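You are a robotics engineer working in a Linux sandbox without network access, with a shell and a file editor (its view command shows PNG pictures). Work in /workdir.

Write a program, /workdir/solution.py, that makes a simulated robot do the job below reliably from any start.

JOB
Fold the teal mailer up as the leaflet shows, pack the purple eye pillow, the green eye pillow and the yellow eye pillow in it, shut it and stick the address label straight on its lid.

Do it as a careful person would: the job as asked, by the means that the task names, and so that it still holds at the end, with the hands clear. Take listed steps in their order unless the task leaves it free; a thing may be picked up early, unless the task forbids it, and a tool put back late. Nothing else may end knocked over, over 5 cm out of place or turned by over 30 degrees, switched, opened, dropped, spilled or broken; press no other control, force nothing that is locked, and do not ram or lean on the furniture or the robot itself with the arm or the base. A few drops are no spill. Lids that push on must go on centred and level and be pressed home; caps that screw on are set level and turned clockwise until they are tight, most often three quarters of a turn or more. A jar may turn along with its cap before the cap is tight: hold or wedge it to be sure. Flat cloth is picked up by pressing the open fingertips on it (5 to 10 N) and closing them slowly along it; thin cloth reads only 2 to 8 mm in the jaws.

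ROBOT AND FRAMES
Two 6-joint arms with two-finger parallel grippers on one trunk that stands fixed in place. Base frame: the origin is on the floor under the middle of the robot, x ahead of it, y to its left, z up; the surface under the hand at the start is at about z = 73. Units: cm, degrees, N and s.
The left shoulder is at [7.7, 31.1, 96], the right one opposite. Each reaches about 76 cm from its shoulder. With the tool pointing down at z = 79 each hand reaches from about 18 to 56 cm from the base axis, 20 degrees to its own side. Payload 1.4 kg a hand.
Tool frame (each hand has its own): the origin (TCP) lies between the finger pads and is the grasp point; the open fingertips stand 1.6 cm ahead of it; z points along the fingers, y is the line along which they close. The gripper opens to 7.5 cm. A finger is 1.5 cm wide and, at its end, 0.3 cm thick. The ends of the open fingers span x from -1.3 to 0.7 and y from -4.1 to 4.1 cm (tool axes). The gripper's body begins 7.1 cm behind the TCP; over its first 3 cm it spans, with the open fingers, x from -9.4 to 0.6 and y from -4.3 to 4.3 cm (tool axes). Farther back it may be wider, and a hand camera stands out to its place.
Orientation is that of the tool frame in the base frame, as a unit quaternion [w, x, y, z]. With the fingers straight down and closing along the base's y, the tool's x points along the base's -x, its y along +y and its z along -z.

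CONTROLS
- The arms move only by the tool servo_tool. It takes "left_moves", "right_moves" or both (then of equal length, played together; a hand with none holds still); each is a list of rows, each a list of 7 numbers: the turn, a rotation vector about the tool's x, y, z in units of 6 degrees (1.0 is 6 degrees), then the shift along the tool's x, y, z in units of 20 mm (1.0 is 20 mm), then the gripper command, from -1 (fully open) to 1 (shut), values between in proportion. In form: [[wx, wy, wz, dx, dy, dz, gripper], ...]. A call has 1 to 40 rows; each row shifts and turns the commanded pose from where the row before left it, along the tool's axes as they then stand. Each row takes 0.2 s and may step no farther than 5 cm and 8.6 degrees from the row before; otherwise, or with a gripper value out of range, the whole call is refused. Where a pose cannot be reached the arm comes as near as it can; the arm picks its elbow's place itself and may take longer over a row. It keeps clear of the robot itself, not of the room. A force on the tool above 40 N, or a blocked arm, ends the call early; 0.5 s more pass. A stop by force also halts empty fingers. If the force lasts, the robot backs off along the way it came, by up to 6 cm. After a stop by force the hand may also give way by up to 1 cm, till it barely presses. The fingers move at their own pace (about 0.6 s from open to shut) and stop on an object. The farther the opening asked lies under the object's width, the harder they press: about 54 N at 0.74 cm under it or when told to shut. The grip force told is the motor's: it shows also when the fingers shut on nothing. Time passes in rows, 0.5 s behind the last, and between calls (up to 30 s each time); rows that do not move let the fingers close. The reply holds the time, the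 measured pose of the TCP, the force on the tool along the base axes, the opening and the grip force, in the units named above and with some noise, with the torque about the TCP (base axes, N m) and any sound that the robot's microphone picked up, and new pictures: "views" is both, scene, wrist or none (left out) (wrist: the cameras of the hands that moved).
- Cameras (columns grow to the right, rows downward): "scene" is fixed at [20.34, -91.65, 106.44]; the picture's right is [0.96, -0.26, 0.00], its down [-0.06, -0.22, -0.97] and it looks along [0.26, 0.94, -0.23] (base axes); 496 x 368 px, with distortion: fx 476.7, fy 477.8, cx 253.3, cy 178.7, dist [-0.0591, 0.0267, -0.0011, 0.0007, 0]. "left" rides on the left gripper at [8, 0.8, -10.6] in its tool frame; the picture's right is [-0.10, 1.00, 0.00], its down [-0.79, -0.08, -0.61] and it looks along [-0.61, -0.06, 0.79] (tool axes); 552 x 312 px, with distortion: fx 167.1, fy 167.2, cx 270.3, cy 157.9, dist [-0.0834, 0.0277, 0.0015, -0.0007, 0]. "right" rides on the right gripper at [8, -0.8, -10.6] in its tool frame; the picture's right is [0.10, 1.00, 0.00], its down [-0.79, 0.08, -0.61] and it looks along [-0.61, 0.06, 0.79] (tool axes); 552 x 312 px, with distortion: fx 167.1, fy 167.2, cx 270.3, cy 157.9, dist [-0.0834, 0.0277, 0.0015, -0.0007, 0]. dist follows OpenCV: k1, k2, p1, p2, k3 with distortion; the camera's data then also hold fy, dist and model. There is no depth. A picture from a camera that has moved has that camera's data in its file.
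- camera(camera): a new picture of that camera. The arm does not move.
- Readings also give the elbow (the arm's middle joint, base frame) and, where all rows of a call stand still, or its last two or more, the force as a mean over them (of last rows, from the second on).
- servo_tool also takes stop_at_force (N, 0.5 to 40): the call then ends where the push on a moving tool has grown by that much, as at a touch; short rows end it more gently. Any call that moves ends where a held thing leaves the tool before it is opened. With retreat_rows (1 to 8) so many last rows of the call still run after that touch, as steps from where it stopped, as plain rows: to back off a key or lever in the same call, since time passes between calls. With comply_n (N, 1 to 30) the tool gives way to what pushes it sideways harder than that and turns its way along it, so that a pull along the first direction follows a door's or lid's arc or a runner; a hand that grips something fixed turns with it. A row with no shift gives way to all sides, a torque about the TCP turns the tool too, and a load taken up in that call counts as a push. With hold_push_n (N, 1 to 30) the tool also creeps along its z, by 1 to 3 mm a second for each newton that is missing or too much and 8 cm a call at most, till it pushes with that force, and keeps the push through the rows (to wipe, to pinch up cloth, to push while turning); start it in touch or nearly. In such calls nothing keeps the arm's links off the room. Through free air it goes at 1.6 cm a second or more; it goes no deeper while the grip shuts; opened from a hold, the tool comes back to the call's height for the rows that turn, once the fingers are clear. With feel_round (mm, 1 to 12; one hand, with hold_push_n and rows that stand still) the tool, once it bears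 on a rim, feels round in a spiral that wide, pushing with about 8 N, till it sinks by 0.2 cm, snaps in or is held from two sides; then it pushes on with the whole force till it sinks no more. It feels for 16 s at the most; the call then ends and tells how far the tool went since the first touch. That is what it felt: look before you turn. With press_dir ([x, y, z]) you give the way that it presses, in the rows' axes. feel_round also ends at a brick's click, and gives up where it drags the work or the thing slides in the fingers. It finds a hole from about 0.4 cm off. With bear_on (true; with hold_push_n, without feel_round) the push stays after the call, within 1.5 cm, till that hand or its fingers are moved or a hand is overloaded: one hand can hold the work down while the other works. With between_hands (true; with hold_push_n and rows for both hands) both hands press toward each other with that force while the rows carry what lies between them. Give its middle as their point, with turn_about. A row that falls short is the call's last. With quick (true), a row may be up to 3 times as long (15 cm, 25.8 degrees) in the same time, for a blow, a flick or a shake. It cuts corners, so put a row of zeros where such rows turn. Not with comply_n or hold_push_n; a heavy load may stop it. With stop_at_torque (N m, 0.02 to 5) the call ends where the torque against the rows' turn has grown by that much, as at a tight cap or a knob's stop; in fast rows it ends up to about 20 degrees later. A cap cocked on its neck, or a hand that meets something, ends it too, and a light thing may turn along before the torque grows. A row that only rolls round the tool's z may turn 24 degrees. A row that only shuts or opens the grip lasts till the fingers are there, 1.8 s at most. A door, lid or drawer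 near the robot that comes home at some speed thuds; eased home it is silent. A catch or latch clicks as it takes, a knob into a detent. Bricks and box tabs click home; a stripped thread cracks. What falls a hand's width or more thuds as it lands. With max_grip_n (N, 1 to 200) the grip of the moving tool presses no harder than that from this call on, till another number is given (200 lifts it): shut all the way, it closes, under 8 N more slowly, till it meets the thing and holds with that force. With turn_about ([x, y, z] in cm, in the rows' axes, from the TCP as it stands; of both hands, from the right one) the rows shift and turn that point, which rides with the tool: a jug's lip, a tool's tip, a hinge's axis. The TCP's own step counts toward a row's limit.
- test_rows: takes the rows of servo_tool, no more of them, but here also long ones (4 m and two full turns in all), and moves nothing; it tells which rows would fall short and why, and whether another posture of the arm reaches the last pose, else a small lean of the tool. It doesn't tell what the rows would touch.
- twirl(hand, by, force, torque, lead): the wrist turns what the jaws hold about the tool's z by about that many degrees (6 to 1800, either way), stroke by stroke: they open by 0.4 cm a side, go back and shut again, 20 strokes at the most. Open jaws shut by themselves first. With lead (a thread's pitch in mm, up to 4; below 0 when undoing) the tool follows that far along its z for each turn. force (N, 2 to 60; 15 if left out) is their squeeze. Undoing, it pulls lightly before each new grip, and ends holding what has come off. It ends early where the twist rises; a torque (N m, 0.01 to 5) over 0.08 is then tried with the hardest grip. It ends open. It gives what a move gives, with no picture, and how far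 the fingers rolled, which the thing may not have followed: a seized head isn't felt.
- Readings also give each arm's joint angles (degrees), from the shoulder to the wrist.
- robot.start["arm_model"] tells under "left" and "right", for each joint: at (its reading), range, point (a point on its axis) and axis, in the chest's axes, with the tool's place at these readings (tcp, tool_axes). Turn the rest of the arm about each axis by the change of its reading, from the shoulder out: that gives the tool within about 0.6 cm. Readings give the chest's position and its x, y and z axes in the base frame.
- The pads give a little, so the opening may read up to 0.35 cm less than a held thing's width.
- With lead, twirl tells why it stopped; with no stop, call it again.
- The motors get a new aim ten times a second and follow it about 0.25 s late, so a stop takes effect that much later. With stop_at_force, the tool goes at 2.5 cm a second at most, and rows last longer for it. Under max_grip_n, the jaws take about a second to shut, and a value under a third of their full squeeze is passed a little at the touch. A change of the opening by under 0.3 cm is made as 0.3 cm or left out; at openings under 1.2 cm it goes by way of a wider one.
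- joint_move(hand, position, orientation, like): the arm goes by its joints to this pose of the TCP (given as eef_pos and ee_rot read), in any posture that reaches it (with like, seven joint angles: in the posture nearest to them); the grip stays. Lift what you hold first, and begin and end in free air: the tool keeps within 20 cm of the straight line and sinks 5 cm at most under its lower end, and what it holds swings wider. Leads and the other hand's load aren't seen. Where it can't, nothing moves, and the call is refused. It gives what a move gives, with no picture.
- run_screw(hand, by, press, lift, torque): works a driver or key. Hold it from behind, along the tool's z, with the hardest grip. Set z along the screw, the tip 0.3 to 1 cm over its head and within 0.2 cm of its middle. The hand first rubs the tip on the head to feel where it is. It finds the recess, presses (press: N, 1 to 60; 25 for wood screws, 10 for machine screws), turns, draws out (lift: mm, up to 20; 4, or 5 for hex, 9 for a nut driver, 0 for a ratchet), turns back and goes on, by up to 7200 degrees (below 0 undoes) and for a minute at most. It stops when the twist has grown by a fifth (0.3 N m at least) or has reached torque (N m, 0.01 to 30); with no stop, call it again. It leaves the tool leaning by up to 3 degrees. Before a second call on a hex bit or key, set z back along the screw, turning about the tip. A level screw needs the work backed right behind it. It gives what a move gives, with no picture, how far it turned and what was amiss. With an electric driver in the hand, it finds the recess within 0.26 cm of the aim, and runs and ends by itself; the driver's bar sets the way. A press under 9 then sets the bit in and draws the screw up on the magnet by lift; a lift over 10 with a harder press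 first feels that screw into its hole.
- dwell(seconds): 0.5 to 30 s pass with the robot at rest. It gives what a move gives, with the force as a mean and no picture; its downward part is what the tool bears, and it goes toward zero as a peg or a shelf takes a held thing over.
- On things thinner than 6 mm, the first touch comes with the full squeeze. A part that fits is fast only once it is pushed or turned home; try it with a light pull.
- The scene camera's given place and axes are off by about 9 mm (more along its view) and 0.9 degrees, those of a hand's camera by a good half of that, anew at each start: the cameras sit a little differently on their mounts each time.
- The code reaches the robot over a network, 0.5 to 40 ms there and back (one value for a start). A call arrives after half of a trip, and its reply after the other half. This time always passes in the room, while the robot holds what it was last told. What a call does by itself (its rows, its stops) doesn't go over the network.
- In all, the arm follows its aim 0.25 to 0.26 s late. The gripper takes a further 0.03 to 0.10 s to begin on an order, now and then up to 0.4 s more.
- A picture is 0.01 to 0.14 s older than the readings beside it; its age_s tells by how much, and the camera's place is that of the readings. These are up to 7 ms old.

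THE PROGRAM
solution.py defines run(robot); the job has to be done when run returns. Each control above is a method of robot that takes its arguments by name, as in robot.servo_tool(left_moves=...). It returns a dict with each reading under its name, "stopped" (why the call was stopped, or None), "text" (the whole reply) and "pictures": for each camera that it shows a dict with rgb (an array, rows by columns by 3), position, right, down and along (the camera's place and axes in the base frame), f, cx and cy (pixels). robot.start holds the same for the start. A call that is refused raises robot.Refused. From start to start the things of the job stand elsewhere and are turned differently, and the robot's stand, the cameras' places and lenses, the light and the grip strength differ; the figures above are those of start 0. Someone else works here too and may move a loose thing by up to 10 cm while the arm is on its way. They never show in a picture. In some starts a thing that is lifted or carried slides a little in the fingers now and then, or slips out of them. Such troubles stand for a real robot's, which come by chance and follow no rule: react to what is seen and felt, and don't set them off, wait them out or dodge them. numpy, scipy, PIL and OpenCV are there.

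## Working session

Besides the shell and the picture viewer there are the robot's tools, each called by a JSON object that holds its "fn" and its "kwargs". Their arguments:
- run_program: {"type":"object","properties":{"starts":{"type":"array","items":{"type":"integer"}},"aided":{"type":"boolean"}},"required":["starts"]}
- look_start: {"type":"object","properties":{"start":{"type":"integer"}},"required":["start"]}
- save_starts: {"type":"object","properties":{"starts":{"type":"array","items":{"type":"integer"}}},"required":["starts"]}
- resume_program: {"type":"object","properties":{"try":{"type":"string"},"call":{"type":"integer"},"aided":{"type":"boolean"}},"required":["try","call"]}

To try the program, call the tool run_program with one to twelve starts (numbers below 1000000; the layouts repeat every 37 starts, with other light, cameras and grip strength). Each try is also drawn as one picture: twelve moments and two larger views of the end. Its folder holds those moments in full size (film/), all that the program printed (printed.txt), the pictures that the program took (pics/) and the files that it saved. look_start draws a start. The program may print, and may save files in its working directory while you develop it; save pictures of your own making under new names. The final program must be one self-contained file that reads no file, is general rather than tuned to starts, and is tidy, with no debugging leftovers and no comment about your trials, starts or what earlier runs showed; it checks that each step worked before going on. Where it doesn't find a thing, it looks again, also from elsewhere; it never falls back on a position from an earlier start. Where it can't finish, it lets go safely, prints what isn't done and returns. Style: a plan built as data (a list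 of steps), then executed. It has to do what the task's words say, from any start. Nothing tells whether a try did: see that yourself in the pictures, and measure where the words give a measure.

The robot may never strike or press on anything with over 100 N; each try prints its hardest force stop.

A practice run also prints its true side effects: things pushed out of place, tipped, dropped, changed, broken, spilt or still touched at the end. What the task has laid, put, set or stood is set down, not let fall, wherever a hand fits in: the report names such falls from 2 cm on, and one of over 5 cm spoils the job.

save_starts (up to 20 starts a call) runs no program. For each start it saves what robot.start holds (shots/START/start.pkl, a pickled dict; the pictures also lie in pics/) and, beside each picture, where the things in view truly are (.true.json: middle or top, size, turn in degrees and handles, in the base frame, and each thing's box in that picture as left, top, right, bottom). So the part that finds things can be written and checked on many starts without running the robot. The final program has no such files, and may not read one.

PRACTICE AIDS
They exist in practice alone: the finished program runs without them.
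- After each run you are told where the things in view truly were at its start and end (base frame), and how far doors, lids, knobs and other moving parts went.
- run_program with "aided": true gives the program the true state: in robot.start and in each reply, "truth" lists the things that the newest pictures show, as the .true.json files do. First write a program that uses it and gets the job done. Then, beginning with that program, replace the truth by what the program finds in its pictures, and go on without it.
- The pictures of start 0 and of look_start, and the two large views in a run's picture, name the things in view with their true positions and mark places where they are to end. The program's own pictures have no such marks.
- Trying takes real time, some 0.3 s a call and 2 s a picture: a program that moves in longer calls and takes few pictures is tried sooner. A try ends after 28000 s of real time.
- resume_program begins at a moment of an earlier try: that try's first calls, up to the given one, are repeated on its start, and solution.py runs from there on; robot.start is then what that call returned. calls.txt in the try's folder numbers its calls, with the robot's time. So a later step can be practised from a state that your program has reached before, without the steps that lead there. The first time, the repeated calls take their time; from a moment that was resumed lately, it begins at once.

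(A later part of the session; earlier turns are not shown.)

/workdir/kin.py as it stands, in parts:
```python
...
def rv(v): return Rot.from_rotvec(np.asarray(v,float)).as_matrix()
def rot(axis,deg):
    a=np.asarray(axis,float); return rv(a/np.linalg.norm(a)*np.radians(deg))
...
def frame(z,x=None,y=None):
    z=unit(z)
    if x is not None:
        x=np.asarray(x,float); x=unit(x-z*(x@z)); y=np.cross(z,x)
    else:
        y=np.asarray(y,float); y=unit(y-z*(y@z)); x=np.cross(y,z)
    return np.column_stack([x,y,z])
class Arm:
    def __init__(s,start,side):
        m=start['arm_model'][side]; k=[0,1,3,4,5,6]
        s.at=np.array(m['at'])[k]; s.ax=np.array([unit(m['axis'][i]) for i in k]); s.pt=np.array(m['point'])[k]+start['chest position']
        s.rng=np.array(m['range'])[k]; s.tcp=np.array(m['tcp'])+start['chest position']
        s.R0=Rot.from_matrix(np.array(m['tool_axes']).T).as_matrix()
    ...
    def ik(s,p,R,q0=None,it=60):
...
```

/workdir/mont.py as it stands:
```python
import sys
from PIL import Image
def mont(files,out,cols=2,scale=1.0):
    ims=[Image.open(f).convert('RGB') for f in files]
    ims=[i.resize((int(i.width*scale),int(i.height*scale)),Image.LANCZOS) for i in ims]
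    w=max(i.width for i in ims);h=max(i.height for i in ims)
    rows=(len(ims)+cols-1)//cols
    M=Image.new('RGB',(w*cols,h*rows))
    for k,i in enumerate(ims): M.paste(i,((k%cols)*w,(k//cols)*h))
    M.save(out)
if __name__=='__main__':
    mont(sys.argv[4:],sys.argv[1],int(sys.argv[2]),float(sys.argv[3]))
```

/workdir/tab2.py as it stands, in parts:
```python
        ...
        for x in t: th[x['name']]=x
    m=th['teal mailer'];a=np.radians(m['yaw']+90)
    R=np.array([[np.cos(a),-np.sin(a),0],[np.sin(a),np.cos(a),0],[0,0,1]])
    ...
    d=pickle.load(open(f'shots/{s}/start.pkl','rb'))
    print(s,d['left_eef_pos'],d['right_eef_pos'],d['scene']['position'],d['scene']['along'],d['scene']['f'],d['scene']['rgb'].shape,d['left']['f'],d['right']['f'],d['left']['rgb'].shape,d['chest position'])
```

```bash
cd /workdir; cat > lib.py <<'E'
import numpy as np, pickle, time
from kin import *
LOG=None
def log(*a):
    global LOG
    if LOG is None: LOG=open('log.txt','w')
    np.set_printoptions(precision=2,suppress=True,linewidth=200)
    print(*a,file=LOG,flush=True)
def quat(q): return Rot.from_quat([q[1],q[2],q[3],q[0]]).as_matrix()
def logR(R): return Rot.from_matrix(R).as_rotvec()
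EX,EY,EZ=np.eye(3)
TIP=1.6
START0=pickle.load(open('/workdir/shots/0/start.pkl','rb'))
class Bot:
    def __init__(s,robot):
        s.r=robot; s.last=robot.start
        s.arm={h:Arm(START0,h) for h in('left','right')}
        s.cmd={}; s.grip={}; s.truth={}; s.t0=time.time(); s.rec=[]
        for h in s.arm:
            s.sync(h); s.grip[h]=1-2*s.last[h+'_opening']/7.5 if s.last[h+'_opening']>0.7 else 1
            s.grip[h]=float(np.clip(s.grip[h],-1,1))
        s.note(robot.start)
    def note(s,r):
        for t in r.get('truth') or []: s.truth[t['name'].replace('teal mailer ','')]=t
    def pose(s,h): return np.array(s.last[h+'_eef_pos']),quat(s.last[h+'_ee_rot'])
    def q(s,h): return np.array(s.last[h+'_joint angles'])[[0,1,3,4,5,6]]
    def force(s,h): return np.array(s.last[h+'_ft_force'])
    def sync(s,h): s.cmd[h]=s.pose(h)
    def took(s,r):
        s.last=r; s.note(r)
        extra=[l for l in r['text'].split('\n') if not l.startswith(('left_','right_','clock','chest','left joints','right joints'))]
        if extra or r['stopped']: log('   !!',r['stopped'],extra)
        return r
    def move(s,speed=10,turn=35,hold=0,**kw):
        """left=/right= lists of (p,R,opening); equal length; speed cm/s"""
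        way={h:kw.pop(h) for h in('left','right') if h in kw}
        n=len(next(iter(way.values()))); rows={h:[] for h in way}; cur={h:s.cmd[h] for h in way}; g=dict(s.grip)
        for i in range(n):
            k=1
            for h in way:
                p,R,o=way[h][i]; p0,R0=cur[h]
                k=max(k,int(np.ceil(np.linalg.norm(p-p0)/(speed*.2)-1e-6)),int(np.ceil(np.degrees(np.linalg.norm(logR(R0.T@R)))/(turn*.2)-1e-6)))
            for h in way:
                p,R,o=way[h][i]; p0,R0=cur[h]; w=logR(R0.T@R)/k
                if o is not None: g[h]=float(np.clip(1-2*o/7.5,-1,1))
                for j in range(k):
                    Rj=R0@rv(w*j); d=Rj.T@(p-p0)/k
                    rows[h].append([*(np.degrees(w)/6),*(d/2),g[h]])
                cur[h]=(np.array(p,float),R)
        for h in way: rows[h]+=[[0,0,0,0,0,0,g[h]]]*hold
        m=len(next(iter(rows.values())))
        for a in range(0,m,40):
            r=s.took(s.r.servo_tool(**{h+'_moves':[[float(x) for x in w] for w in rows[h][a:a+40]] for h in way},**kw))
            if r['stopped']: break
        s.grip=g
        for h in way:
            s.cmd[h]=cur[h]
            if r['stopped']: s.sync(h)
        return r
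    def goto(s,fix=1,**kw):
        r=s.move(**kw)
        for i in range(fix):
            k={}
            for h in('left','right'):
                if h in kw: s.sync(h); k[h]=kw[h][-1:]
            r=s.move(**k)
        return r
    def look(s,cam):
        r=s.r.camera(camera=cam); s.note(r)
        s.rec.append(dict(cam=cam,pic=r['pictures'][cam],read={k:v for k,v in s.last.items() if k not in('pictures','text','truth','arm_model')},truth=r.get('truth')))
        pickle.dump(s.rec,open('rec.pkl','wb'))
        return r['pictures'][cam]
    def state(s,tag='',cams=('scene',)):
        s.truth={}
        for c in cams: s.look(c)
        m=s.truth.get('teal mailer',{})
        log(f'[{tag}] t={s.last["clock"]} real={time.time()-s.t0:.0f} n={len(s.rec)}',m.get('centre'),m.get('yaw'),m.get('tilt'),{''.join(w[0] for w in k.split())+('' if 'wing' not in k else 'g'):round(v['now']) for k,v in s.truth.items() if 'now' in v and abs(v['now'])>1})
        for h in s.arm:
            log('    ',h,s.pose(h)[0],'lag',s.pose(h)[0]-s.cmd[h][0],'F',s.force(h),'o',s.last[h+'_opening'],'q',s.q(h).round())
def mailer(truth):
    m=truth['teal mailer']; c=np.array([*m['centre'][:2],73.0]); a=m['yaw']+90
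    return c,rot(EZ,a)
def tcp(tip,R,y=0.,x=-0.3):
    """TCP that puts the finger end point (x,y,TIP) at tip"""
    return np.asarray(tip,float)-R@np.array([x,y,TIP])
E
cat > solution.py <<'E'
import sys; sys.path.insert(0,'/workdir')
from lib import *
def run(robot):
    b=Bot(robot); c,M=mailer(b.truth); U,V=M[:,0],M[:,1]
    W=lambda u,v,z: c+M@np.array([u,v,z])
    # left pins the base
    RL=frame(-EZ*np.cos(.5)-V*np.sin(.5),x=V)
    RL=frame(-EZ*np.cos(.4)-V*np.sin(.4),x=-U)
    b.goto(left=[(tcp(W(3,25,14),RL),RL,0),(tcp(W(3,7,3),RL),RL,0)],right=[(b.cmd['right'][0]+[0,-8,-4],b.cmd['right'][1],7.5)]*2)
    b.state('above',('scene','left'))
    b.move(left=[(tcp(W(3,7,-1.5),RL),RL,0)],speed=3)
    b.state('pin')
    t=np.radians(25)
    RR=frame(U*np.sin(t)-EZ*np.cos(t),x=V)
    # outer finger
    s=np.sign(RR[:,1]@-U)
    log('s',s,b.arm['right'].ik(tcp(W(-14.5,-5,0),RR,s*3.75),RR))
    b.goto(right=[(tcp(W(-14.5,-5,12),RR,s*3.75),RR,7.5),(tcp(W(-14.5,-5,2),RR,s*3.75),RR,7.5)])
    b.state('r above',('scene','right'))
    for z in (1,0.5,0,-0.5,-1):
        b.move(right=[(tcp(W(-14.5,-5,z),RR,s*3.75),RR,7.5)],speed=3,hold=2); log(z,b.pose('right')[0],b.force('right'))
    b.state('r down',('scene','right'))
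E
```

```text
(no output)
```

{"fn": "run_program", "kwargs": {"starts": [0], "aided": true}}

```text
start 0: the program ran to its end; ended at 19 s after 17 calls; force stops 0; side effects: order box is still touched; picture: runs/004_start0/film.png
truly, at the start (base frame, cm): teal mailer middle [36.6, -9.5, 73.1], turned -86.0 degrees; eye pillow middle [33.2, 30.1, 73.9], turned -172.0 degrees; teal mailer inside top [37.0, -9.5, 73.3], turned -86.0 degrees; eye pillow middle [45.2, 27.2, 73.9], turned 16.0 degrees; eye pillow middle [61.6, 17.0, 73.9], turned -49.0 degrees; address label middle [47.6, -43.8, 80.5], turned -122.0 degrees; foam insert middle [36.7, 43.5, 75.3], turned -89.0 degrees; teal mailer front wall middle [26.8, -10.3, 73.1], turned to 0.0 degrees (shut 90.0, open 0.0); gift tray middle [36.7, 62.0, 75.1], turned -90.0 degrees; teal mailer left front ear middle [25.8, 3.2, 73.1], turned to -0.0 degrees (shut 90.0, open 0.0); teal mailer right front ear middle [27.9, -23.7, 73.1], turned to -0.0 degrees (shut 90.0, open 0.0); teal mailer left outer wall middle [35.5, 4.5, 73.1], turned to 0.0 degrees (shut 90.0, open 0.0); teal mailer right outer wall middle [37.7, -23.6, 73.1], turned to 0.0 degrees (shut 90.0, open 0.0); teal mailer left wall top middle [35.3, 8.1, 73.1], turned to 0.0 degrees (shut 90.0, open 0.0); teal mailer back wall middle [46.5, -8.8, 73.1], turned to -0.0 degrees (shut 90.0, open 0.0); teal mailer right wall top middle [38.0, -27.2, 73.1], turned to 0.0 degrees (shut 90.0, open 0.0)
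truly, at the end (base frame, cm): teal mailer middle [36.7, -9.7, 73.1], turned -86.0 degrees; eye pillow middle [33.2, 30.1, 73.9], turned -172.0 degrees; teal mailer inside top [37.1, -9.7, 73.3], turned -86.0 degrees; eye pillow middle [45.2, 27.2, 73.9], turned 16.0 degrees; eye pillow middle [61.6, 17.0, 73.9], turned -49.0 degrees; address label middle [47.6, -43.8, 80.5], turned -122.0 degrees; teal mailer left outer wall middle [35.6, 4.3, 73.1], turned to 0.0 degrees (shut 90.0, open 0.0); teal mailer left back ear middle [45.4, 4.5, 73.2], turned to 0.0 degrees (shut 90.0, open 0.0); teal mailer back wall middle [46.6, -9.0, 73.1], turned to 0.0 degrees (shut 90.0, open 0.0); teal mailer left wall top middle [35.3, 7.9, 73.2], turned to -0.0 degrees (shut 90.0, open 0.0); teal mailer front wall middle [26.8, -10.5, 73.2], turned to 0.0 degrees (shut 90.0, open 0.0); teal mailer right front ear middle [28.0, -23.9, 73.2], turned to -0.0 degrees (shut 90.0, open 0.0); teal mailer left inner wall middle [35.1, 11.4, 73.2], turned to -0.0 degrees (shut 90.0, open 0.0); teal mailer left front ear middle [25.9, 3.0, 73.2], turned to 0.0 degrees (shut 90.0, open 0.0); teal mailer right outer wall middle [37.8, -23.8, 73.2], turned to 0.0 degrees (shut 90.0, open 0.0); teal mailer left lid wing middle [55.5, 3.9, 73.2], turned to 0.0 degrees (shut 90.0, open 0.0)
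truly, parts that move: teal mailer front wall turns from 90 (shut) to 0 (open) degrees: 0 at the start, 0 to 0 on the way, 0 at the end; teal mailer left front ear turns from 90 (shut) to 0 (open) degrees: -0 at the start, -0 to -0 on the way, 0 at the end; teal mailer right front ear turns from 90 (shut) to 0 (open) degrees: -0 at the start, -0 to -0 on the way, -0 at the end; teal mailer left outer wall turns from 90 (shut) to 0 (open) degrees: 0 at the start, 0 to 0 on the way, 0 at the end; teal mailer right outer wall turns from 90 (shut) to 0 (open) degrees: 0 at the start, 0 to 0 on the way, 0 at the end; teal mailer left wall top turns from 90 (shut) to 0 (open) degrees: 0 at the start, 0 to 0 on the way, -0 at the end; teal mailer back wall turns from 90 (shut) to 0 (open) degrees: -0 at the start, -0 to -0 on the way, 0 at the end; teal mailer right wall top turns from 90 (shut) to 0 (open) degrees: 0 at the start, 0 to 0 on the way, 0 at the end
```

```bash
cd /workdir; cat > last.sh <<'E'
#!/bin/bash
# show log of the newest run and make a montage of its last N pictures
d=$(ls -d /workdir/runs/*/ | tail -1); echo $d; tail -${2:-60} $d/log.txt | cut -c1-260; tail -1 $d/calls.txt
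python3 /workdir/mont.py /workdir/v/a.png ${3:-3} ${4:-1.1} $(ls $d/pics/*.png | tail -${1:-6})
E
chmod +x last.sh; ./last.sh 6
```

```text
/workdir/runs/004_start0/
[above] t=7.0 real=10 n=2 [36.6, -9.5, 73.1] -86.0 0 {}
     left [38.76 -1.68 77.35] lag [-0.    0.03 -0.12] F [-1.7  1.6  1.1] o 0.0 q [34. 48. 90. 28. 72. 41.]
     right [ 25.72 -17.2   97.41] lag [-0.04  0.05 -0.11] F [ 0.6 -0.6  0.8] o 7.5 q [ 28.   1. 105.  74.  90.  28.]
[pin] t=9.2 real=13 n=3 [36.7, -9.7, 73.1] -86.0 0 {}
     left [39.01 -1.99 74.78] lag [ 0.25 -0.28  1.81] F [-1.2  3.3  8.7] o 0.0 q [34. 52. 90. 24. 71. 41.]
     right [ 25.71 -17.2   97.41] lag [-0.05  0.05 -0.11] F [0.7 0.2 0.6] o 7.5 q [ 28.   1. 105.  74.  90.  28.]
s -1.0 (array([ 38.98,   8.53, 167.97, -17.42, 104.01, 118.  ]), np.float64(0.33265665285743184), np.float64(4.372921094678356))
   !! None ['right hand out of reach, approached as far as the arm can: row 13 (row 13: joint 6 at its end (1 is at the shoulder); short by 0.3 cm and 3.0 degrees)']
   !! None ['right hand out of reach, approached as far as the arm can: row 2 (row 2: joint 6 at its end (1 is at the shoulder); short by 0.9 cm and 1.0 degrees)']
[r above] t=13.3 real=22 n=5 [36.7, -9.7, 73.1] -86.0 0 {}
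     left [39.   -2.02 74.8 ] lag [ 0.24 -0.31  1.83] F [-1.6  2.8  7.3] o 0.0 q [34. 52. 90. 24. 71. 41.]
     right [ 25.47 -15.19  85.8 ] lag [ 0.29 -0.18  7.77] F [-1.2  1.1  0.6] o 7.5 q [ 36. -23. 156.  25. 102. 118.]
1 [ 25.41 -15.22  84.72] [-0.3  0.2  0.3]
0.5 [ 25.39 -15.24  84.29] [-0.8  0.4 -0.4]
0 [ 25.38 -15.26  83.8 ] [-0.2  0.2 -0.5]
-0.5 [ 25.33 -15.17  83.22] [ 0.8 -0.4  0.4]
-1 [ 25.48 -15.28  82.79] [0.4 0.3 0.7]
[r down] t=19.1 real=30 n=7 [36.7, -9.7, 73.1] -86.0 0 {}
     left [39.01 -2.02 74.8 ] lag [ 0.25 -0.31  1.83] F [-1.7  3.4  7.9] o 0.0 q [34. 52. 90. 24. 71. 41.]
     right [ 25.48 -15.28  82.79] lag [ 0.3  -0.27  7.76] F [0.4 0.3 0.7] o 7.5 q [ 36. -17. 161.  14. 102. 118.]
17 19.1 s camera
```

View /workdir/v/a.png

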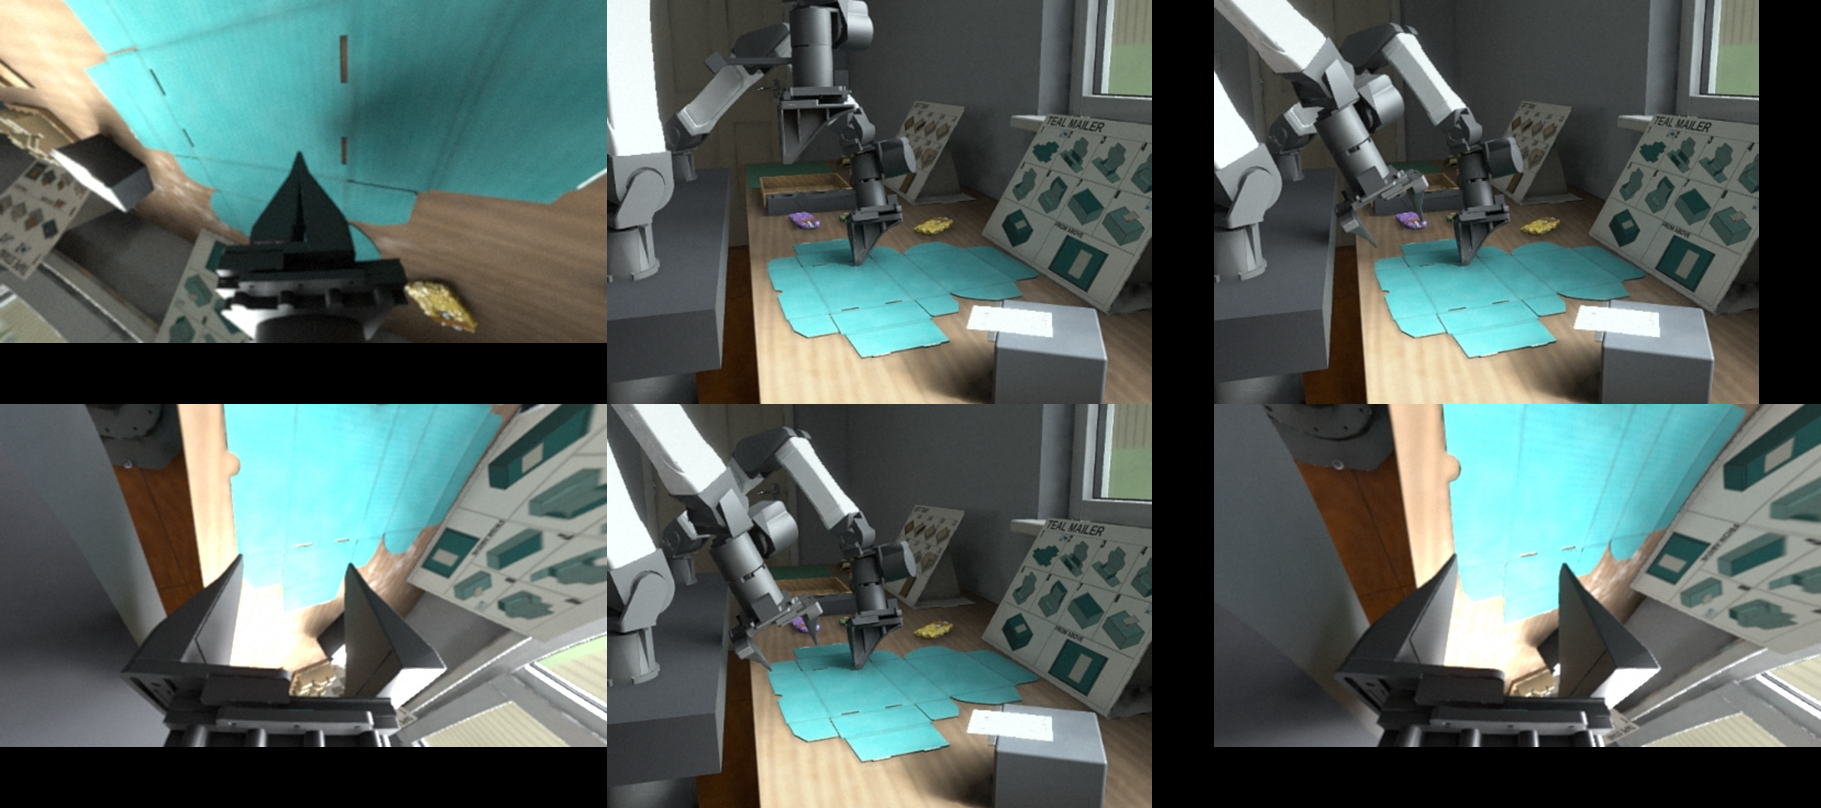

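```bash
cd /workdir; cat > solution.py <<'E'
import sys; sys.path.insert(0,'/workdir')
from lib import *
def run(robot):
    b=Bot(robot); c,M=mailer(b.truth); U,V=M[:,0],M[:,1]
    W=lambda u,v,z: c+M@np.array([u,v,z])
    RL=frame(-EZ*np.cos(.4)-V*np.sin(.4),x=-U)
    b.goto(left=[(tcp(W(4,25,14),RL),RL,0),(tcp(W(4,8,3),RL),RL,0)],right=[(b.cmd['right'][0]+[0,-8,-4],b.cmd['right'][1],7.5)]*2)
    b.move(left=[(tcp(W(4,8,-2.5),RL),RL,0)],speed=3)
    t=np.radians(20)
    RR=frame(U*np.sin(t)-EZ*np.cos(t),x=-V)
    s=np.sign(RR[:,1]@-U)
    P=lambda u,z,R=RR,o=7.5: (tcp(W(u,-7,z),R,s*o/2),R,o)
    log('s',s,b.arm['right'].ik(*P(-14.5,0)[:2]))
    b.goto(right=[P(-14.3,12),P(-14.3,2)])
    b.state('r above',('scene','right'))
    for z in (1,0.5,0,-0.5):
        b.move(right=[P(-14.3,z)],speed=3,hold=2); log(z,b.pose('right')[0],b.force('right'))
    b.state('r down',('right',))
    for u in (-13.5,-13,-12.5,-12):
        b.move(right=[P(u,-0.3)],speed=3,hold=2); log(u,b.pose('right')[0],b.force('right'))
    b.state('r push',('right',))
    b.move(right=[P(-11.8,1.5)],speed=3,hold=2)
    b.state('r lift',('right',))
    b.move(right=[P(-10.5,2.5)],speed=3,hold=2)
    b.state('r lift',('right','scene'))
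E
```

```text
(no output)
```

{"fn": "run_program", "kwargs": {"starts": [0], "aided": true}}

```text
start 0: the program ran to its end; ended at 27 s after 22 calls; force stops 0; side effects: order box is still touched; picture: runs/005_start0/film.png
truly, at the start (base frame, cm): teal mailer middle [36.6, -9.5, 73.1], turned -86.0 degrees; eye pillow middle [33.2, 30.1, 73.9], turned -172.0 degrees; teal mailer inside top [37.0, -9.5, 73.3], turned -86.0 degrees; eye pillow middle [45.2, 27.2, 73.9], turned 16.0 degrees; eye pillow middle [61.6, 17.0, 73.9], turned -49.0 degrees; address label middle [47.6, -43.8, 80.5], turned -122.0 degrees; foam insert middle [36.7, 43.5, 75.3], turned -89.0 degrees; teal mailer front wall middle [26.8, -10.3, 73.1], turned to 0.0 degrees (shut 90.0, open 0.0); gift tray middle [36.7, 62.0, 75.1], turned -90.0 degrees; teal mailer left front ear middle [25.8, 3.2, 73.1], turned to -0.0 degrees (shut 90.0, open 0.0); teal mailer right front ear middle [27.9, -23.7, 73.1], turned to -0.0 degrees (shut 90.0, open 0.0); teal mailer left outer wall middle [35.5, 4.5, 73.1], turned to 0.0 degrees (shut 90.0, open 0.0); teal mailer right outer wall middle [37.7, -23.6, 73.1], turned to 0.0 degrees (shut 90.0, open 0.0); teal mailer left wall top middle [35.3, 8.1, 73.1], turned to 0.0 degrees (shut 90.0, open 0.0); teal mailer back wall middle [46.5, -8.8, 73.1], turned to -0.0 degrees (shut 90.0, open 0.0); teal mailer right wall top middle [38.0, -27.2, 73.1], turned to 0.0 degrees (shut 90.0, open 0.0)
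truly, at the end (base frame, cm): teal mailer middle [36.8, -10.0, 73.1], turned -86.0 degrees; eye pillow middle [33.2, 30.1, 73.9], turned -172.0 degrees; teal mailer inside top [37.2, -10.0, 73.3], turned -86.0 degrees; eye pillow middle [45.2, 27.2, 73.9], turned 16.0 degrees; eye pillow middle [61.6, 17.0, 73.9], turned -49.0 degrees; address label middle [47.6, -43.8, 80.5], turned -122.0 degrees; teal mailer left outer wall middle [35.7, 4.0, 73.1], turned to 0.0 degrees (shut 90.0, open 0.0); teal mailer left back ear middle [45.5, 4.1, 73.2], turned to 0.0 degrees (shut 90.0, open 0.0); teal mailer right front ear middle [28.1, -24.2, 73.2], turned to -0.0 degrees (shut 90.0, open 0.0); teal mailer front wall middle [27.0, -10.8, 73.2], turned to 0.0 degrees (shut 90.0, open 0.0); teal mailer left wall top middle [35.5, 7.6, 73.2], turned to -0.0 degrees (shut 90.0, open 0.0); teal mailer back wall middle [46.7, -9.3, 73.1], turned to 0.0 degrees (shut 90.0, open 0.0); teal mailer right outer wall middle [37.9, -24.1, 73.2], turned to 0.0 degrees (shut 90.0, open 0.0); teal mailer left inner wall middle [35.2, 11.1, 73.2], turned to -0.0 degrees (shut 90.0, open 0.0); teal mailer right wall top middle [38.2, -27.7, 73.2], turned to -0.0 degrees (shut 90.0, open 0.0); teal mailer left front ear middle [26.0, 2.7, 73.2], turned to 0.0 degrees (shut 90.0, open 0.0)
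truly, parts that move: teal mailer front wall turns from 90 (shut) to 0 (open) degrees: 0 at the start, 0 to 0.1 on the way, 0 at the end; teal mailer left front ear turns from 90 (shut) to 0 (open) degrees: -0 at the start, -0 to -0 on the way, 0 at the end; teal mailer right front ear turns from 90 (shut) to 0 (open) degrees: -0 at the start, -0 to -0 on the way, -0 at the end; teal mailer left outer wall turns from 90 (shut) to 0 (open) degrees: 0 at the start, 0 to 0 on the way, 0 at the end; teal mailer right outer wall turns from 90 (shut) to 0 (open) degrees: 0 at the start, 0 to 0.1 on the way, 0 at the end; teal mailer left wall top turns from 90 (shut) to 0 (open) degrees: 0 at the start, 0 to 0 on the way, -0 at the end; teal mailer back wall turns from 90 (shut) to 0 (open) degrees: -0 at the start, -0 to -0 on the way, 0 at the end; teal mailer right wall top turns from 90 (shut) to 0 (open) degrees: 0 at the start, 0 to 0 on the way, -0 at the end
```

```bash
cd /workdir; ./last.sh 6
```

```text
/workdir/runs/005_start0/
s 1.0 (array([ 50.28,  15.19, 153.72,  -3.04, 104.31, -45.51]), np.float64(0.004777928895899306), np.float64(0.000991580758662984))
[r above] t=14.6 real=25 n=2 [36.8, -10.0, 73.1] -86.0 0 {}
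     left [40.06 -1.31 74.72] lag [ 0.37 -0.67  2.75] F [-2.   4.  10.3] o 0.0 q [32. 53. 88. 24. 69. 39.]
     right [ 25.71 -17.69  77.59] lag [-0.1  -0.12 -0.2 ] F [ 0.4 -0.7  0.1] o 7.5 q [ 50.  10. 153.   3. 104. -46.]
1 [ 25.84 -17.6   76.68] [-0.2  0.3 -0.4]
0.5 [ 25.81 -17.65  76.25] [ 0.3  0.8 -0.5]
0 [ 25.84 -17.61  75.84] [-0.5  0.4  3.3]
-0.5 [ 25.84 -17.61  75.81] [-3.5 -1.1 12.4]
[r down] t=19.3 real=36 n=3 [36.8, -10.0, 73.1] -86.0 0 {}
     left [40.07 -1.33 74.71] lag [ 0.38 -0.69  2.74] F [-2.9  4.8 10.6] o 0.0 q [32. 53. 88. 24. 69. 39.]
     right [ 25.84 -17.61  75.81] lag [ 0.03 -0.04  0.52] F [-3.5 -1.1 12.4] o 7.5 q [ 50.  15. 153.  -3. 104. -46.]
-13.5 [ 25.95 -17.61  75.74] [-5.3  0.9 13.1]
-13 [ 26.03 -17.63  75.7 ] [-6.8  0.8 14.6]
-12.5 [ 26.09 -17.66  75.62] [-7.9  1.3 15.3]
-12 [ 26.21 -17.64  75.55] [-8.5  1.5 16.8]
[r push] t=24.0 real=46 n=4 [36.8, -10.0, 73.1] -86.0 0 {}
     left [40.07 -1.36 74.71] lag [ 0.38 -0.72  2.74] F [-2.1  5.1 10.1] o 0.0 q [32. 53. 88. 24. 69. 39.]
     right [ 26.21 -17.64  75.55] lag [-1.9  -0.23  0.06] F [-8.5  1.5 16.8] o 7.5 q [ 47.  17. 150.   2. 101. -49.]
[r lift] t=25.7 real=51 n=5 [36.8, -10.0, 73.1] -86.0 0 {}
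     left [40.06 -1.37 74.72] lag [ 0.37 -0.73  2.75] F [-1.7  4.1 11.3] o 0.0 q [32. 53. 88. 24. 69. 39.]
     right [ 27.97 -17.47  76.98] lag [-0.34 -0.07 -0.31] F [-0.4 -0.3 -0.9] o 7.5 q [ 46.  14. 149.   2. 102. -50.]
[r lift] t=27.3 real=54 n=7 [36.8, -10.0, 73.1] -86.0 0 {}
     left [40.06 -1.37 74.72] lag [ 0.37 -0.73  2.75] F [-2.3  5.1 11.2] o 0.0 q [32. 53. 88. 24. 69. 39.]
     right [ 29.3  -17.41  77.96] lag [-0.3  -0.1  -0.33] F [ 0.5  0.4 -1.3] o 7.5 q [ 44.  13. 146.   5. 102. -52.]
22 27.3 s camera
```

View /workdir/v/a.png

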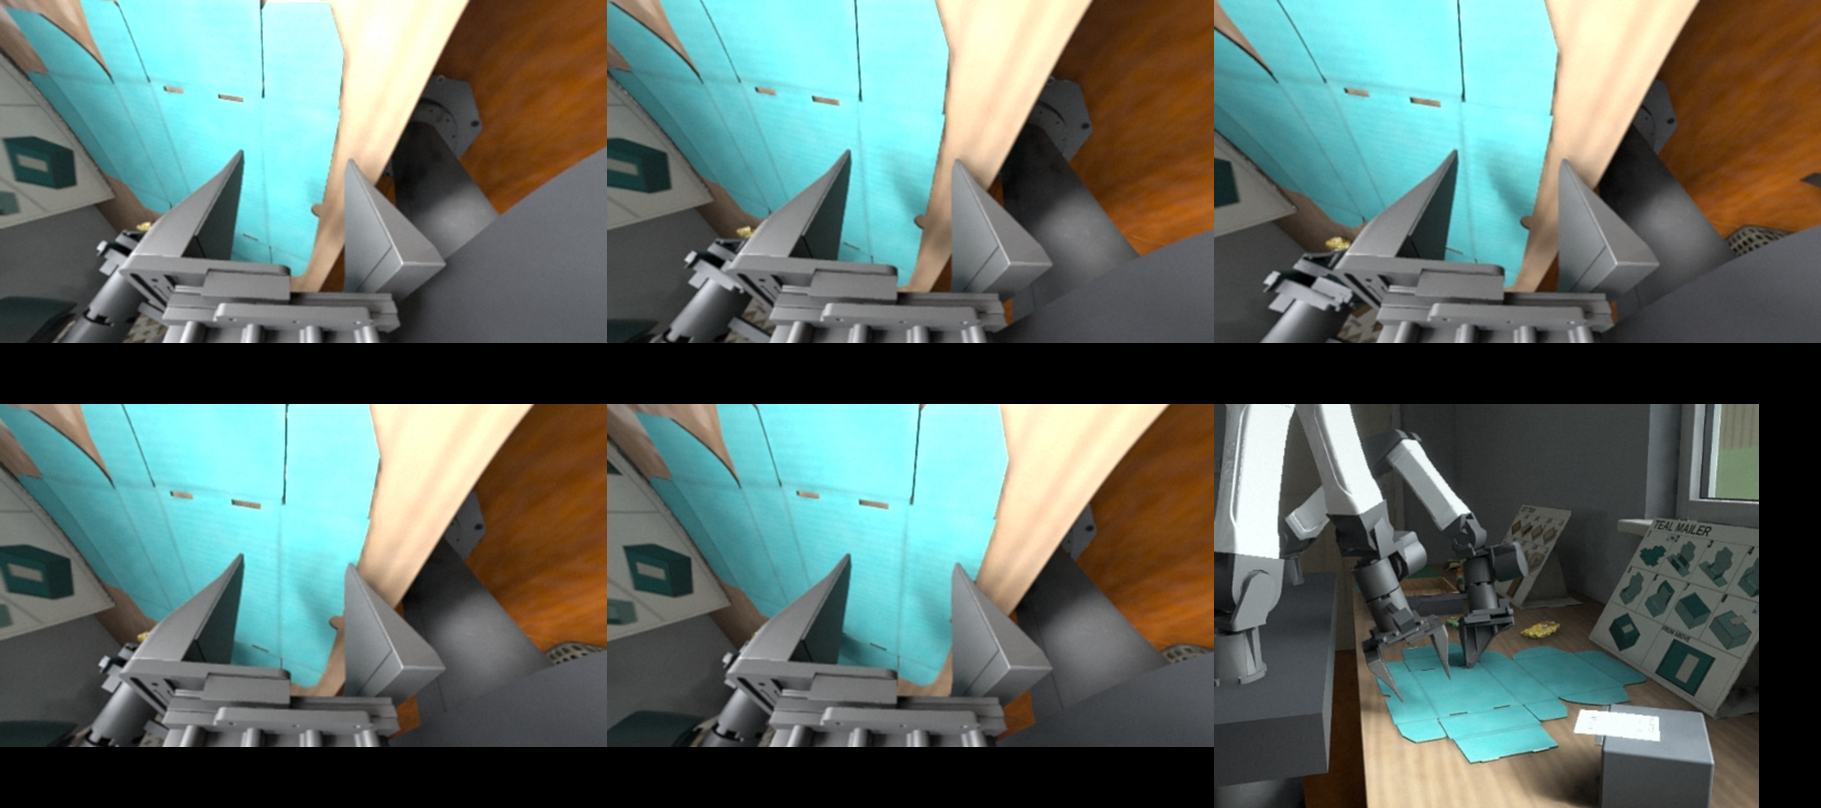

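```bash
cd /workdir; cat runs/005_start0/calls.txt | tr '\n' ';'; cat >> lib.py <<'E'
def tipof(b,h,y=0.,x=-0.3,cmd=False):
    p,R=b.cmd[h] if cmd else b.pose(h); return p+R@np.array([x,y,TIP])
E
cat > solution.py <<'E'
import sys; sys.path.insert(0,'/workdir')
from lib import *
def run(robot):
    b=Bot(robot); c=np.array([36.8,-10,73.]);M=rot(EZ,4.3); U,V=M[:,0],M[:,1]
    W=lambda u,v,z: c+M@np.array([u,v,z])
    t=np.radians(8)
    RR=frame(U*np.sin(t)-EZ*np.cos(t),x=-V)
    s=1
    P=lambda u,z,R=RR,o=7.5: (tcp(W(u,-7,z),R,s*o/2),R,o)
    def rep(*a): log(*a,M.T@(tipof(b,'right',3.75)-c),b.force('right'))
    b.goto(right=[P(-13.8,1)])
    for z in (0.6,0.4,0.2,0.1,0,-0.1):
        b.move(right=[P(-13.8,z)],speed=3); rep(z)
        if b.force('right')[2]>2.5: break
    z+=0.1
    for u in (-13.4,-13,-12.6,-12.2,-11.8):
        b.move(right=[P(u,z)],speed=3); rep(u)
    b.state('r push',('right',))
    for u,z in((-11.8,0.5),(-11.7,1),(-11.5,2)):
        b.move(right=[P(u,z)],speed=3);rep(u,z)
    b.state('r lift',('right',))
    b.move(right=[P(-10.,2.5)],speed=3);rep()
    b.state('r lift',('right','scene'))
E
```

```text
1 6.3 s servo_tool;2 7.0 s servo_tool;3 9.6 s servo_tool;4 13.9 s servo_tool;5 14.6 s servo_tool;6 14.6 s camera;7 14.6 s camera;8 16.0 s servo_tool;9 17.1 s servo_tool;10 18.2 s servo_tool;11 19.3 s servo_tool;12 19.3 s camera;13 20.6 s servo_tool;14 21.8 s servo_tool;15 22.9 s servo_tool;16 24.0 s servo_tool;17 24.0 s camera;18 25.7 s servo_tool;19 25.7 s camera;20 27.3 s servo_tool;21 27.3 s camera;22 27.3 s camera;
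```

{"fn": "resume_program", "kwargs": {"try": "005_start0", "call": 5, "aided": true}}

```text
start 0: the program ran to its end; ended at 28 s after 21 calls; force stops 0; side effects: order box is still touched; picture: runs/006_start0/film.png
truly, at the start (base frame, cm): teal mailer middle [36.6, -9.5, 73.1], turned -86.0 degrees; eye pillow middle [33.2, 30.1, 73.9], turned -172.0 degrees; teal mailer inside top [37.0, -9.5, 73.3], turned -86.0 degrees; eye pillow middle [45.2, 27.2, 73.9], turned 16.0 degrees; eye pillow middle [61.6, 17.0, 73.9], turned -49.0 degrees; address label middle [47.6, -43.8, 80.5], turned -122.0 degrees; foam insert middle [36.7, 43.5, 75.3], turned -89.0 degrees; teal mailer front wall middle [26.8, -10.3, 73.1], turned to 0.0 degrees (shut 90.0, open 0.0); gift tray middle [36.7, 62.0, 75.1], turned -90.0 degrees; teal mailer left front ear middle [25.8, 3.2, 73.1], turned to -0.0 degrees (shut 90.0, open 0.0); teal mailer right front ear middle [27.9, -23.7, 73.1], turned to -0.0 degrees (shut 90.0, open 0.0); teal mailer left outer wall middle [35.5, 4.5, 73.1], turned to 0.0 degrees (shut 90.0, open 0.0); teal mailer right outer wall middle [37.7, -23.6, 73.1], turned to 0.0 degrees (shut 90.0, open 0.0); teal mailer left wall top middle [35.3, 8.1, 73.1], turned to 0.0 degrees (shut 90.0, open 0.0); teal mailer back wall middle [46.5, -8.8, 73.1], turned to -0.0 degrees (shut 90.0, open 0.0); teal mailer right wall top middle [38.0, -27.2, 73.1], turned to 0.0 degrees (shut 90.0, open 0.0)
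truly, at the end (base frame, cm): teal mailer middle [37.0, -10.2, 73.1], turned -85.0 degrees; eye pillow middle [33.2, 30.1, 73.9], turned -172.0 degrees; teal mailer inside top [37.4, -10.1, 73.3], turned -85.0 degrees; eye pillow middle [45.2, 27.2, 73.9], turned 16.0 degrees; eye pillow middle [61.6, 17.0, 73.9], turned -49.0 degrees; address label middle [47.6, -43.8, 80.5], turned -122.0 degrees; teal mailer left outer wall middle [35.7, 3.9, 73.1], turned to 0.0 degrees (shut 90.0, open 0.0); teal mailer left back ear middle [45.5, 4.2, 73.2], turned to 0.0 degrees (shut 90.0, open 0.0); teal mailer right front ear middle [28.6, -24.5, 73.2], turned to 0.0 degrees (shut 90.0, open 0.0); teal mailer front wall middle [27.2, -11.1, 73.2], turned to 0.1 degrees (shut 90.0, open 0.0); teal mailer left wall top middle [35.4, 7.5, 73.2], turned to -0.0 degrees (shut 90.0, open 0.0); teal mailer back wall middle [46.9, -9.2, 73.1], turned to 0.0 degrees (shut 90.0, open 0.0); teal mailer right outer wall middle [38.4, -24.2, 73.2], turned to 0.0 degrees (shut 90.0, open 0.0); teal mailer right wall top middle [38.7, -27.8, 73.2], turned to -0.0 degrees (shut 90.0, open 0.0); teal mailer left inner wall middle [35.0, 11.0, 73.2], turned to -0.0 degrees (shut 90.0, open 0.0); teal mailer left front ear middle [26.0, 2.3, 73.2], turned to 0.0 degrees (shut 90.0, open 0.0)
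truly, parts that move: teal mailer front wall turns from 90 (shut) to 0 (open) degrees: 0 at the start, 0 to 0.1 on the way, 0.1 at the end; teal mailer left front ear turns from 90 (shut) to 0 (open) degrees: -0 at the start, -0 to -0 on the way, 0 at the end; teal mailer right front ear turns from 90 (shut) to 0 (open) degrees: -0 at the start, -0 to -0 on the way, 0 at the end; teal mailer left outer wall turns from 90 (shut) to 0 (open) degrees: 0 at the start, 0 to 0 on the way, 0 at the end; teal mailer right outer wall turns from 90 (shut) to 0 (open) degrees: 0 at the start, 0 to 0.1 on the way, 0 at the end; teal mailer left wall top turns from 90 (shut) to 0 (open) degrees: 0 at the start, 0 to 0 on the way, -0 at the end; teal mailer back wall turns from 90 (shut) to 0 (open) degrees: -0 at the start, -0 to -0 on the way, 0 at the end; teal mailer right wall top turns from 90 (shut) to 0 (open) degrees: 0 at the start, 0 to 0 on the way, -0 at the end
```

```bash
cd /workdir; ./last.sh 3
```

```text
/workdir/runs/006_start0/
0.6 [-13.76  -7.05   0.7 ] [ 0.4 -0.7 -0.4]
0.4 [-13.79  -7.02   0.49] [-0.5 -1.1  0.2]
0.2 [-13.75  -7.05   0.38] [ 0.1  0.7 -0.5]
0.1 [-13.74  -6.92   0.26] [0.4 0.1 0.4]
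0 [-13.66  -6.98   0.14] [-0.5  0.1  0.3]
-0.1 [-13.69  -6.93   0.06] [-0.3 -0.6  0.3]
-13.4 [-13.41  -7.06   0.11] [-0.7 -0.4 -0.3]
-13 [-13.18  -7.09   0.1 ] [-1.4  0.4 -0.4]
-12.6 [-13.13  -7.17   0.07] [-0.9 -1.   0.5]
-12.2 [-12.99  -7.29   0.06] [-1.5  1.4 -0.6]
-11.8 [-12.8   -7.41   0.05] [-2.4 -0.5 -0.6]
[r push] t=24.1 real=15 n=1 [37.0, -10.1, 73.1] -85.0 0 {}
     left [40.12 -1.39 74.72] lag [ 0.07 -0.06  0.  ] F [-0.7  4.  11.3] o 0.0 q [32. 53. 88. 24. 69. 39.]
     right [ 28.16 -18.37  75.04] lag [-0.9  -0.47 -0.07] F [-2.4 -0.5 -0.6] o 7.5 q [ 39.  22. 140.  13.  94. -55.]
-11.8 0.5 [-12.74  -7.4    0.34] [-1.4 -0.4 -0.1]
-11.7 1 [-11.97  -6.94   0.86] [-0.6  0.3 -0.7]
-11.5 2 [-11.76  -7.     1.89] [-0.2 -0.2 -0.5]
[r lift] t=26.5 real=19 n=2 [37.0, -10.2, 73.1] -85.0 0 {}
     left [40.13 -1.41 74.71] lag [ 0.08 -0.08 -0.01] F [-2.5  4.5 11.4] o 0.0 q [32. 53. 88. 24. 69. 39.]
     right [ 29.13 -17.91  76.94] lag [-0.23 -0.03 -0.17] F [-0.2 -0.2 -0.5] o 7.5 q [ 38.  19. 138.  17.  94. -56.]
[-10.05  -6.9    2.59] [-0.4 -0.4 -0.8]
[r lift] t=27.6 real=22 n=4 [37.0, -10.2, 73.1] -85.0 0 {}
     left [40.13 -1.41 74.71] lag [ 0.08 -0.08 -0.01] F [-2.   4.2 11.2] o 0.0 q [32. 53. 88. 24. 69. 39.]
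     right [ 30.81 -17.68  77.68] lag [-0.05  0.09  0.07] F [-0.4 -0.4 -0.8] o 7.5 q [ 37.  19. 134.  20.  94. -58.]
26 27.6 s camera
```

View /workdir/v/a.png

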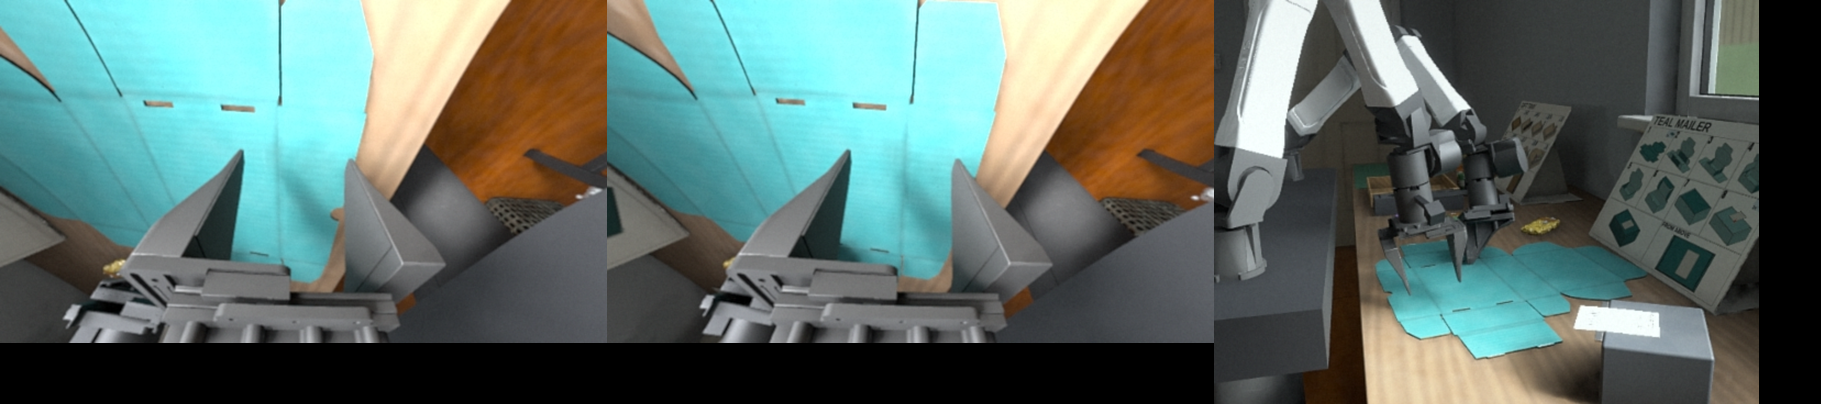

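```bash
cd /workdir; cat > solution.py <<'E'
import sys; sys.path.insert(0,'/workdir')
from lib import *
def run(robot):
    b=Bot(robot); c,M=mailer(b.truth); U,V=M[:,0],M[:,1]
    W=lambda u,v,z: c+M@np.array([u,v,z])
    RL=frame(-EZ*np.cos(.15)-U*np.sin(.15),x=-U)
    t=np.radians(20)
    RR=frame(U*np.sin(t)-EZ*np.cos(t),x=-V)
    s=1
    P=lambda u,z,R=RR,o=7.5: (tcp(W(u,-3,z),R,s*o/2),R,o)
    b.goto(left=[(tcp(W(5,25,14),RL),RL,7.5),(tcp(W(5.5,-1,1.5),RL),RL,7.5)],right=[P(-13.9,12),P(-13.9,1)])
    b.move(left=[(tcp(W(5.5,-1,-3),RL),RL,7.5)],speed=3)
    def rep(*a): log(*a,M.T@(tipof(b,'right',3.75)-c),b.force('right'))
    b.state('pin',('scene',))
    for z in (0.6,0.4,0.2,0.1,0,-0.1):
        b.move(right=[P(-13.9,z)],speed=3); rep(z)
        if b.force('right')[2]>2.5: break
    z+=0.1
    for u in (-13.4,-13,-12.5,-12,-11.5,-11):
        b.move(right=[P(u,z)],speed=3); rep(u)
    b.state('r push',('right',))
    for u,z in((-11,0.3),(-11,0.6),(-11,1),(-11,2)):
        b.move(right=[P(u,z)],speed=3);rep(u,z)
    b.state('r lift',('right',))
    b.move(right=[P(-10.,2.5)],speed=3);rep()
    b.state('r lift',('right','scene'))
E
```

```text
(no output)
```

{"fn": "run_program", "kwargs": {"starts": [0], "aided": true}}

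```text
start 0: the program ran to its end; ended at 22 s after 25 calls; force stops 0; side effects: none; picture: runs/007_start0/film.png
truly, at the start (base frame, cm): teal mailer middle [36.6, -9.5, 73.1], turned -86.0 degrees; eye pillow middle [33.2, 30.1, 73.9], turned -172.0 degrees; teal mailer inside top [37.0, -9.5, 73.3], turned -86.0 degrees; eye pillow middle [45.2, 27.2, 73.9], turned 16.0 degrees; eye pillow middle [61.6, 17.0, 73.9], turned -49.0 degrees; address label middle [47.6, -43.8, 80.5], turned -122.0 degrees; foam insert middle [36.7, 43.5, 75.3], turned -89.0 degrees; teal mailer front wall middle [26.8, -10.3, 73.1], turned to 0.0 degrees (shut 90.0, open 0.0); gift tray middle [36.7, 62.0, 75.1], turned -90.0 degrees; teal mailer left front ear middle [25.8, 3.2, 73.1], turned to -0.0 degrees (shut 90.0, open 0.0); teal mailer right front ear middle [27.9, -23.7, 73.1], turned to -0.0 degrees (shut 90.0, open 0.0); teal mailer left outer wall middle [35.5, 4.5, 73.1], turned to 0.0 degrees (shut 90.0, open 0.0); teal mailer right outer wall middle [37.7, -23.6, 73.1], turned to 0.0 degrees (shut 90.0, open 0.0); teal mailer left wall top middle [35.3, 8.1, 73.1], turned to 0.0 degrees (shut 90.0, open 0.0); teal mailer back wall middle [46.5, -8.8, 73.1], turned to -0.0 degrees (shut 90.0, open 0.0); teal mailer right wall top middle [38.0, -27.2, 73.1], turned to 0.0 degrees (shut 90.0, open 0.0)
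truly, at the end (base frame, cm): teal mailer middle [36.6, -9.5, 73.1], turned -86.0 degrees; eye pillow middle [33.2, 30.1, 73.9], turned -172.0 degrees; teal mailer inside top [37.0, -9.5, 73.3], turned -86.0 degrees; eye pillow middle [45.2, 27.2, 73.9], turned 16.0 degrees; eye pillow middle [61.6, 17.0, 73.9], turned -49.0 degrees; address label middle [47.6, -43.8, 80.5], turned -122.0 degrees; teal mailer left back ear middle [45.3, 4.7, 73.1], turned to 0.0 degrees (shut 90.0, open 0.0); teal mailer front wall middle [26.8, -10.3, 73.1], turned to 0.0 degrees (shut 90.0, open 0.0); teal mailer left outer wall middle [35.5, 4.5, 73.1], turned to 0.0 degrees (shut 90.0, open 0.0); teal mailer back wall middle [46.5, -8.8, 73.1], turned to -0.0 degrees (shut 90.0, open 0.0); teal mailer left wall top middle [35.3, 8.1, 73.1], turned to 0.0 degrees (shut 90.0, open 0.0); teal mailer right front ear middle [27.9, -23.7, 73.1], turned to -0.0 degrees (shut 90.0, open 0.0); teal mailer right outer wall middle [37.7, -23.6, 73.1], turned to 0.0 degrees (shut 90.0, open 0.0); teal mailer left inner wall middle [35.0, 11.6, 73.1], turned to 0.0 degrees (shut 90.0, open 0.0); teal mailer left lid wing middle [55.4, 4.1, 73.1], turned to 0.0 degrees (shut 90.0, open 0.0); teal mailer lid middle [56.2, -8.0, 73.1], turned to -0.0 degrees (shut 90.0, open 0.0)
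truly, parts that move: teal mailer front wall turns from 90 (shut) to 0 (open) degrees: 0 at the start, 0 to 0 on the way, 0 at the end; teal mailer left front ear turns from 90 (shut) to 0 (open) degrees: -0 at the start, -0 to -0 on the way, -0 at the end; teal mailer right front ear turns from 90 (shut) to 0 (open) degrees: -0 at the start, -0 to -0 on the way, -0 at the end; teal mailer left outer wall turns from 90 (shut) to 0 (open) degrees: 0 at the start, 0 to 0 on the way, 0 at the end; teal mailer right outer wall turns from 90 (shut) to 0 (open) degrees: 0 at the start, 0 to 0 on the way, 0 at the end; teal mailer left wall top turns from 90 (shut) to 0 (open) degrees: 0 at the start, 0 to 0 on the way, 0 at the end; teal mailer back wall turns from 90 (shut) to 0 (open) degrees: -0 at the start, -0 to -0 on the way, -0 at the end; teal mailer right wall top turns from 90 (shut) to 0 (open) degrees: 0 at the start, 0 to 0 on the way, 0 at the end
```

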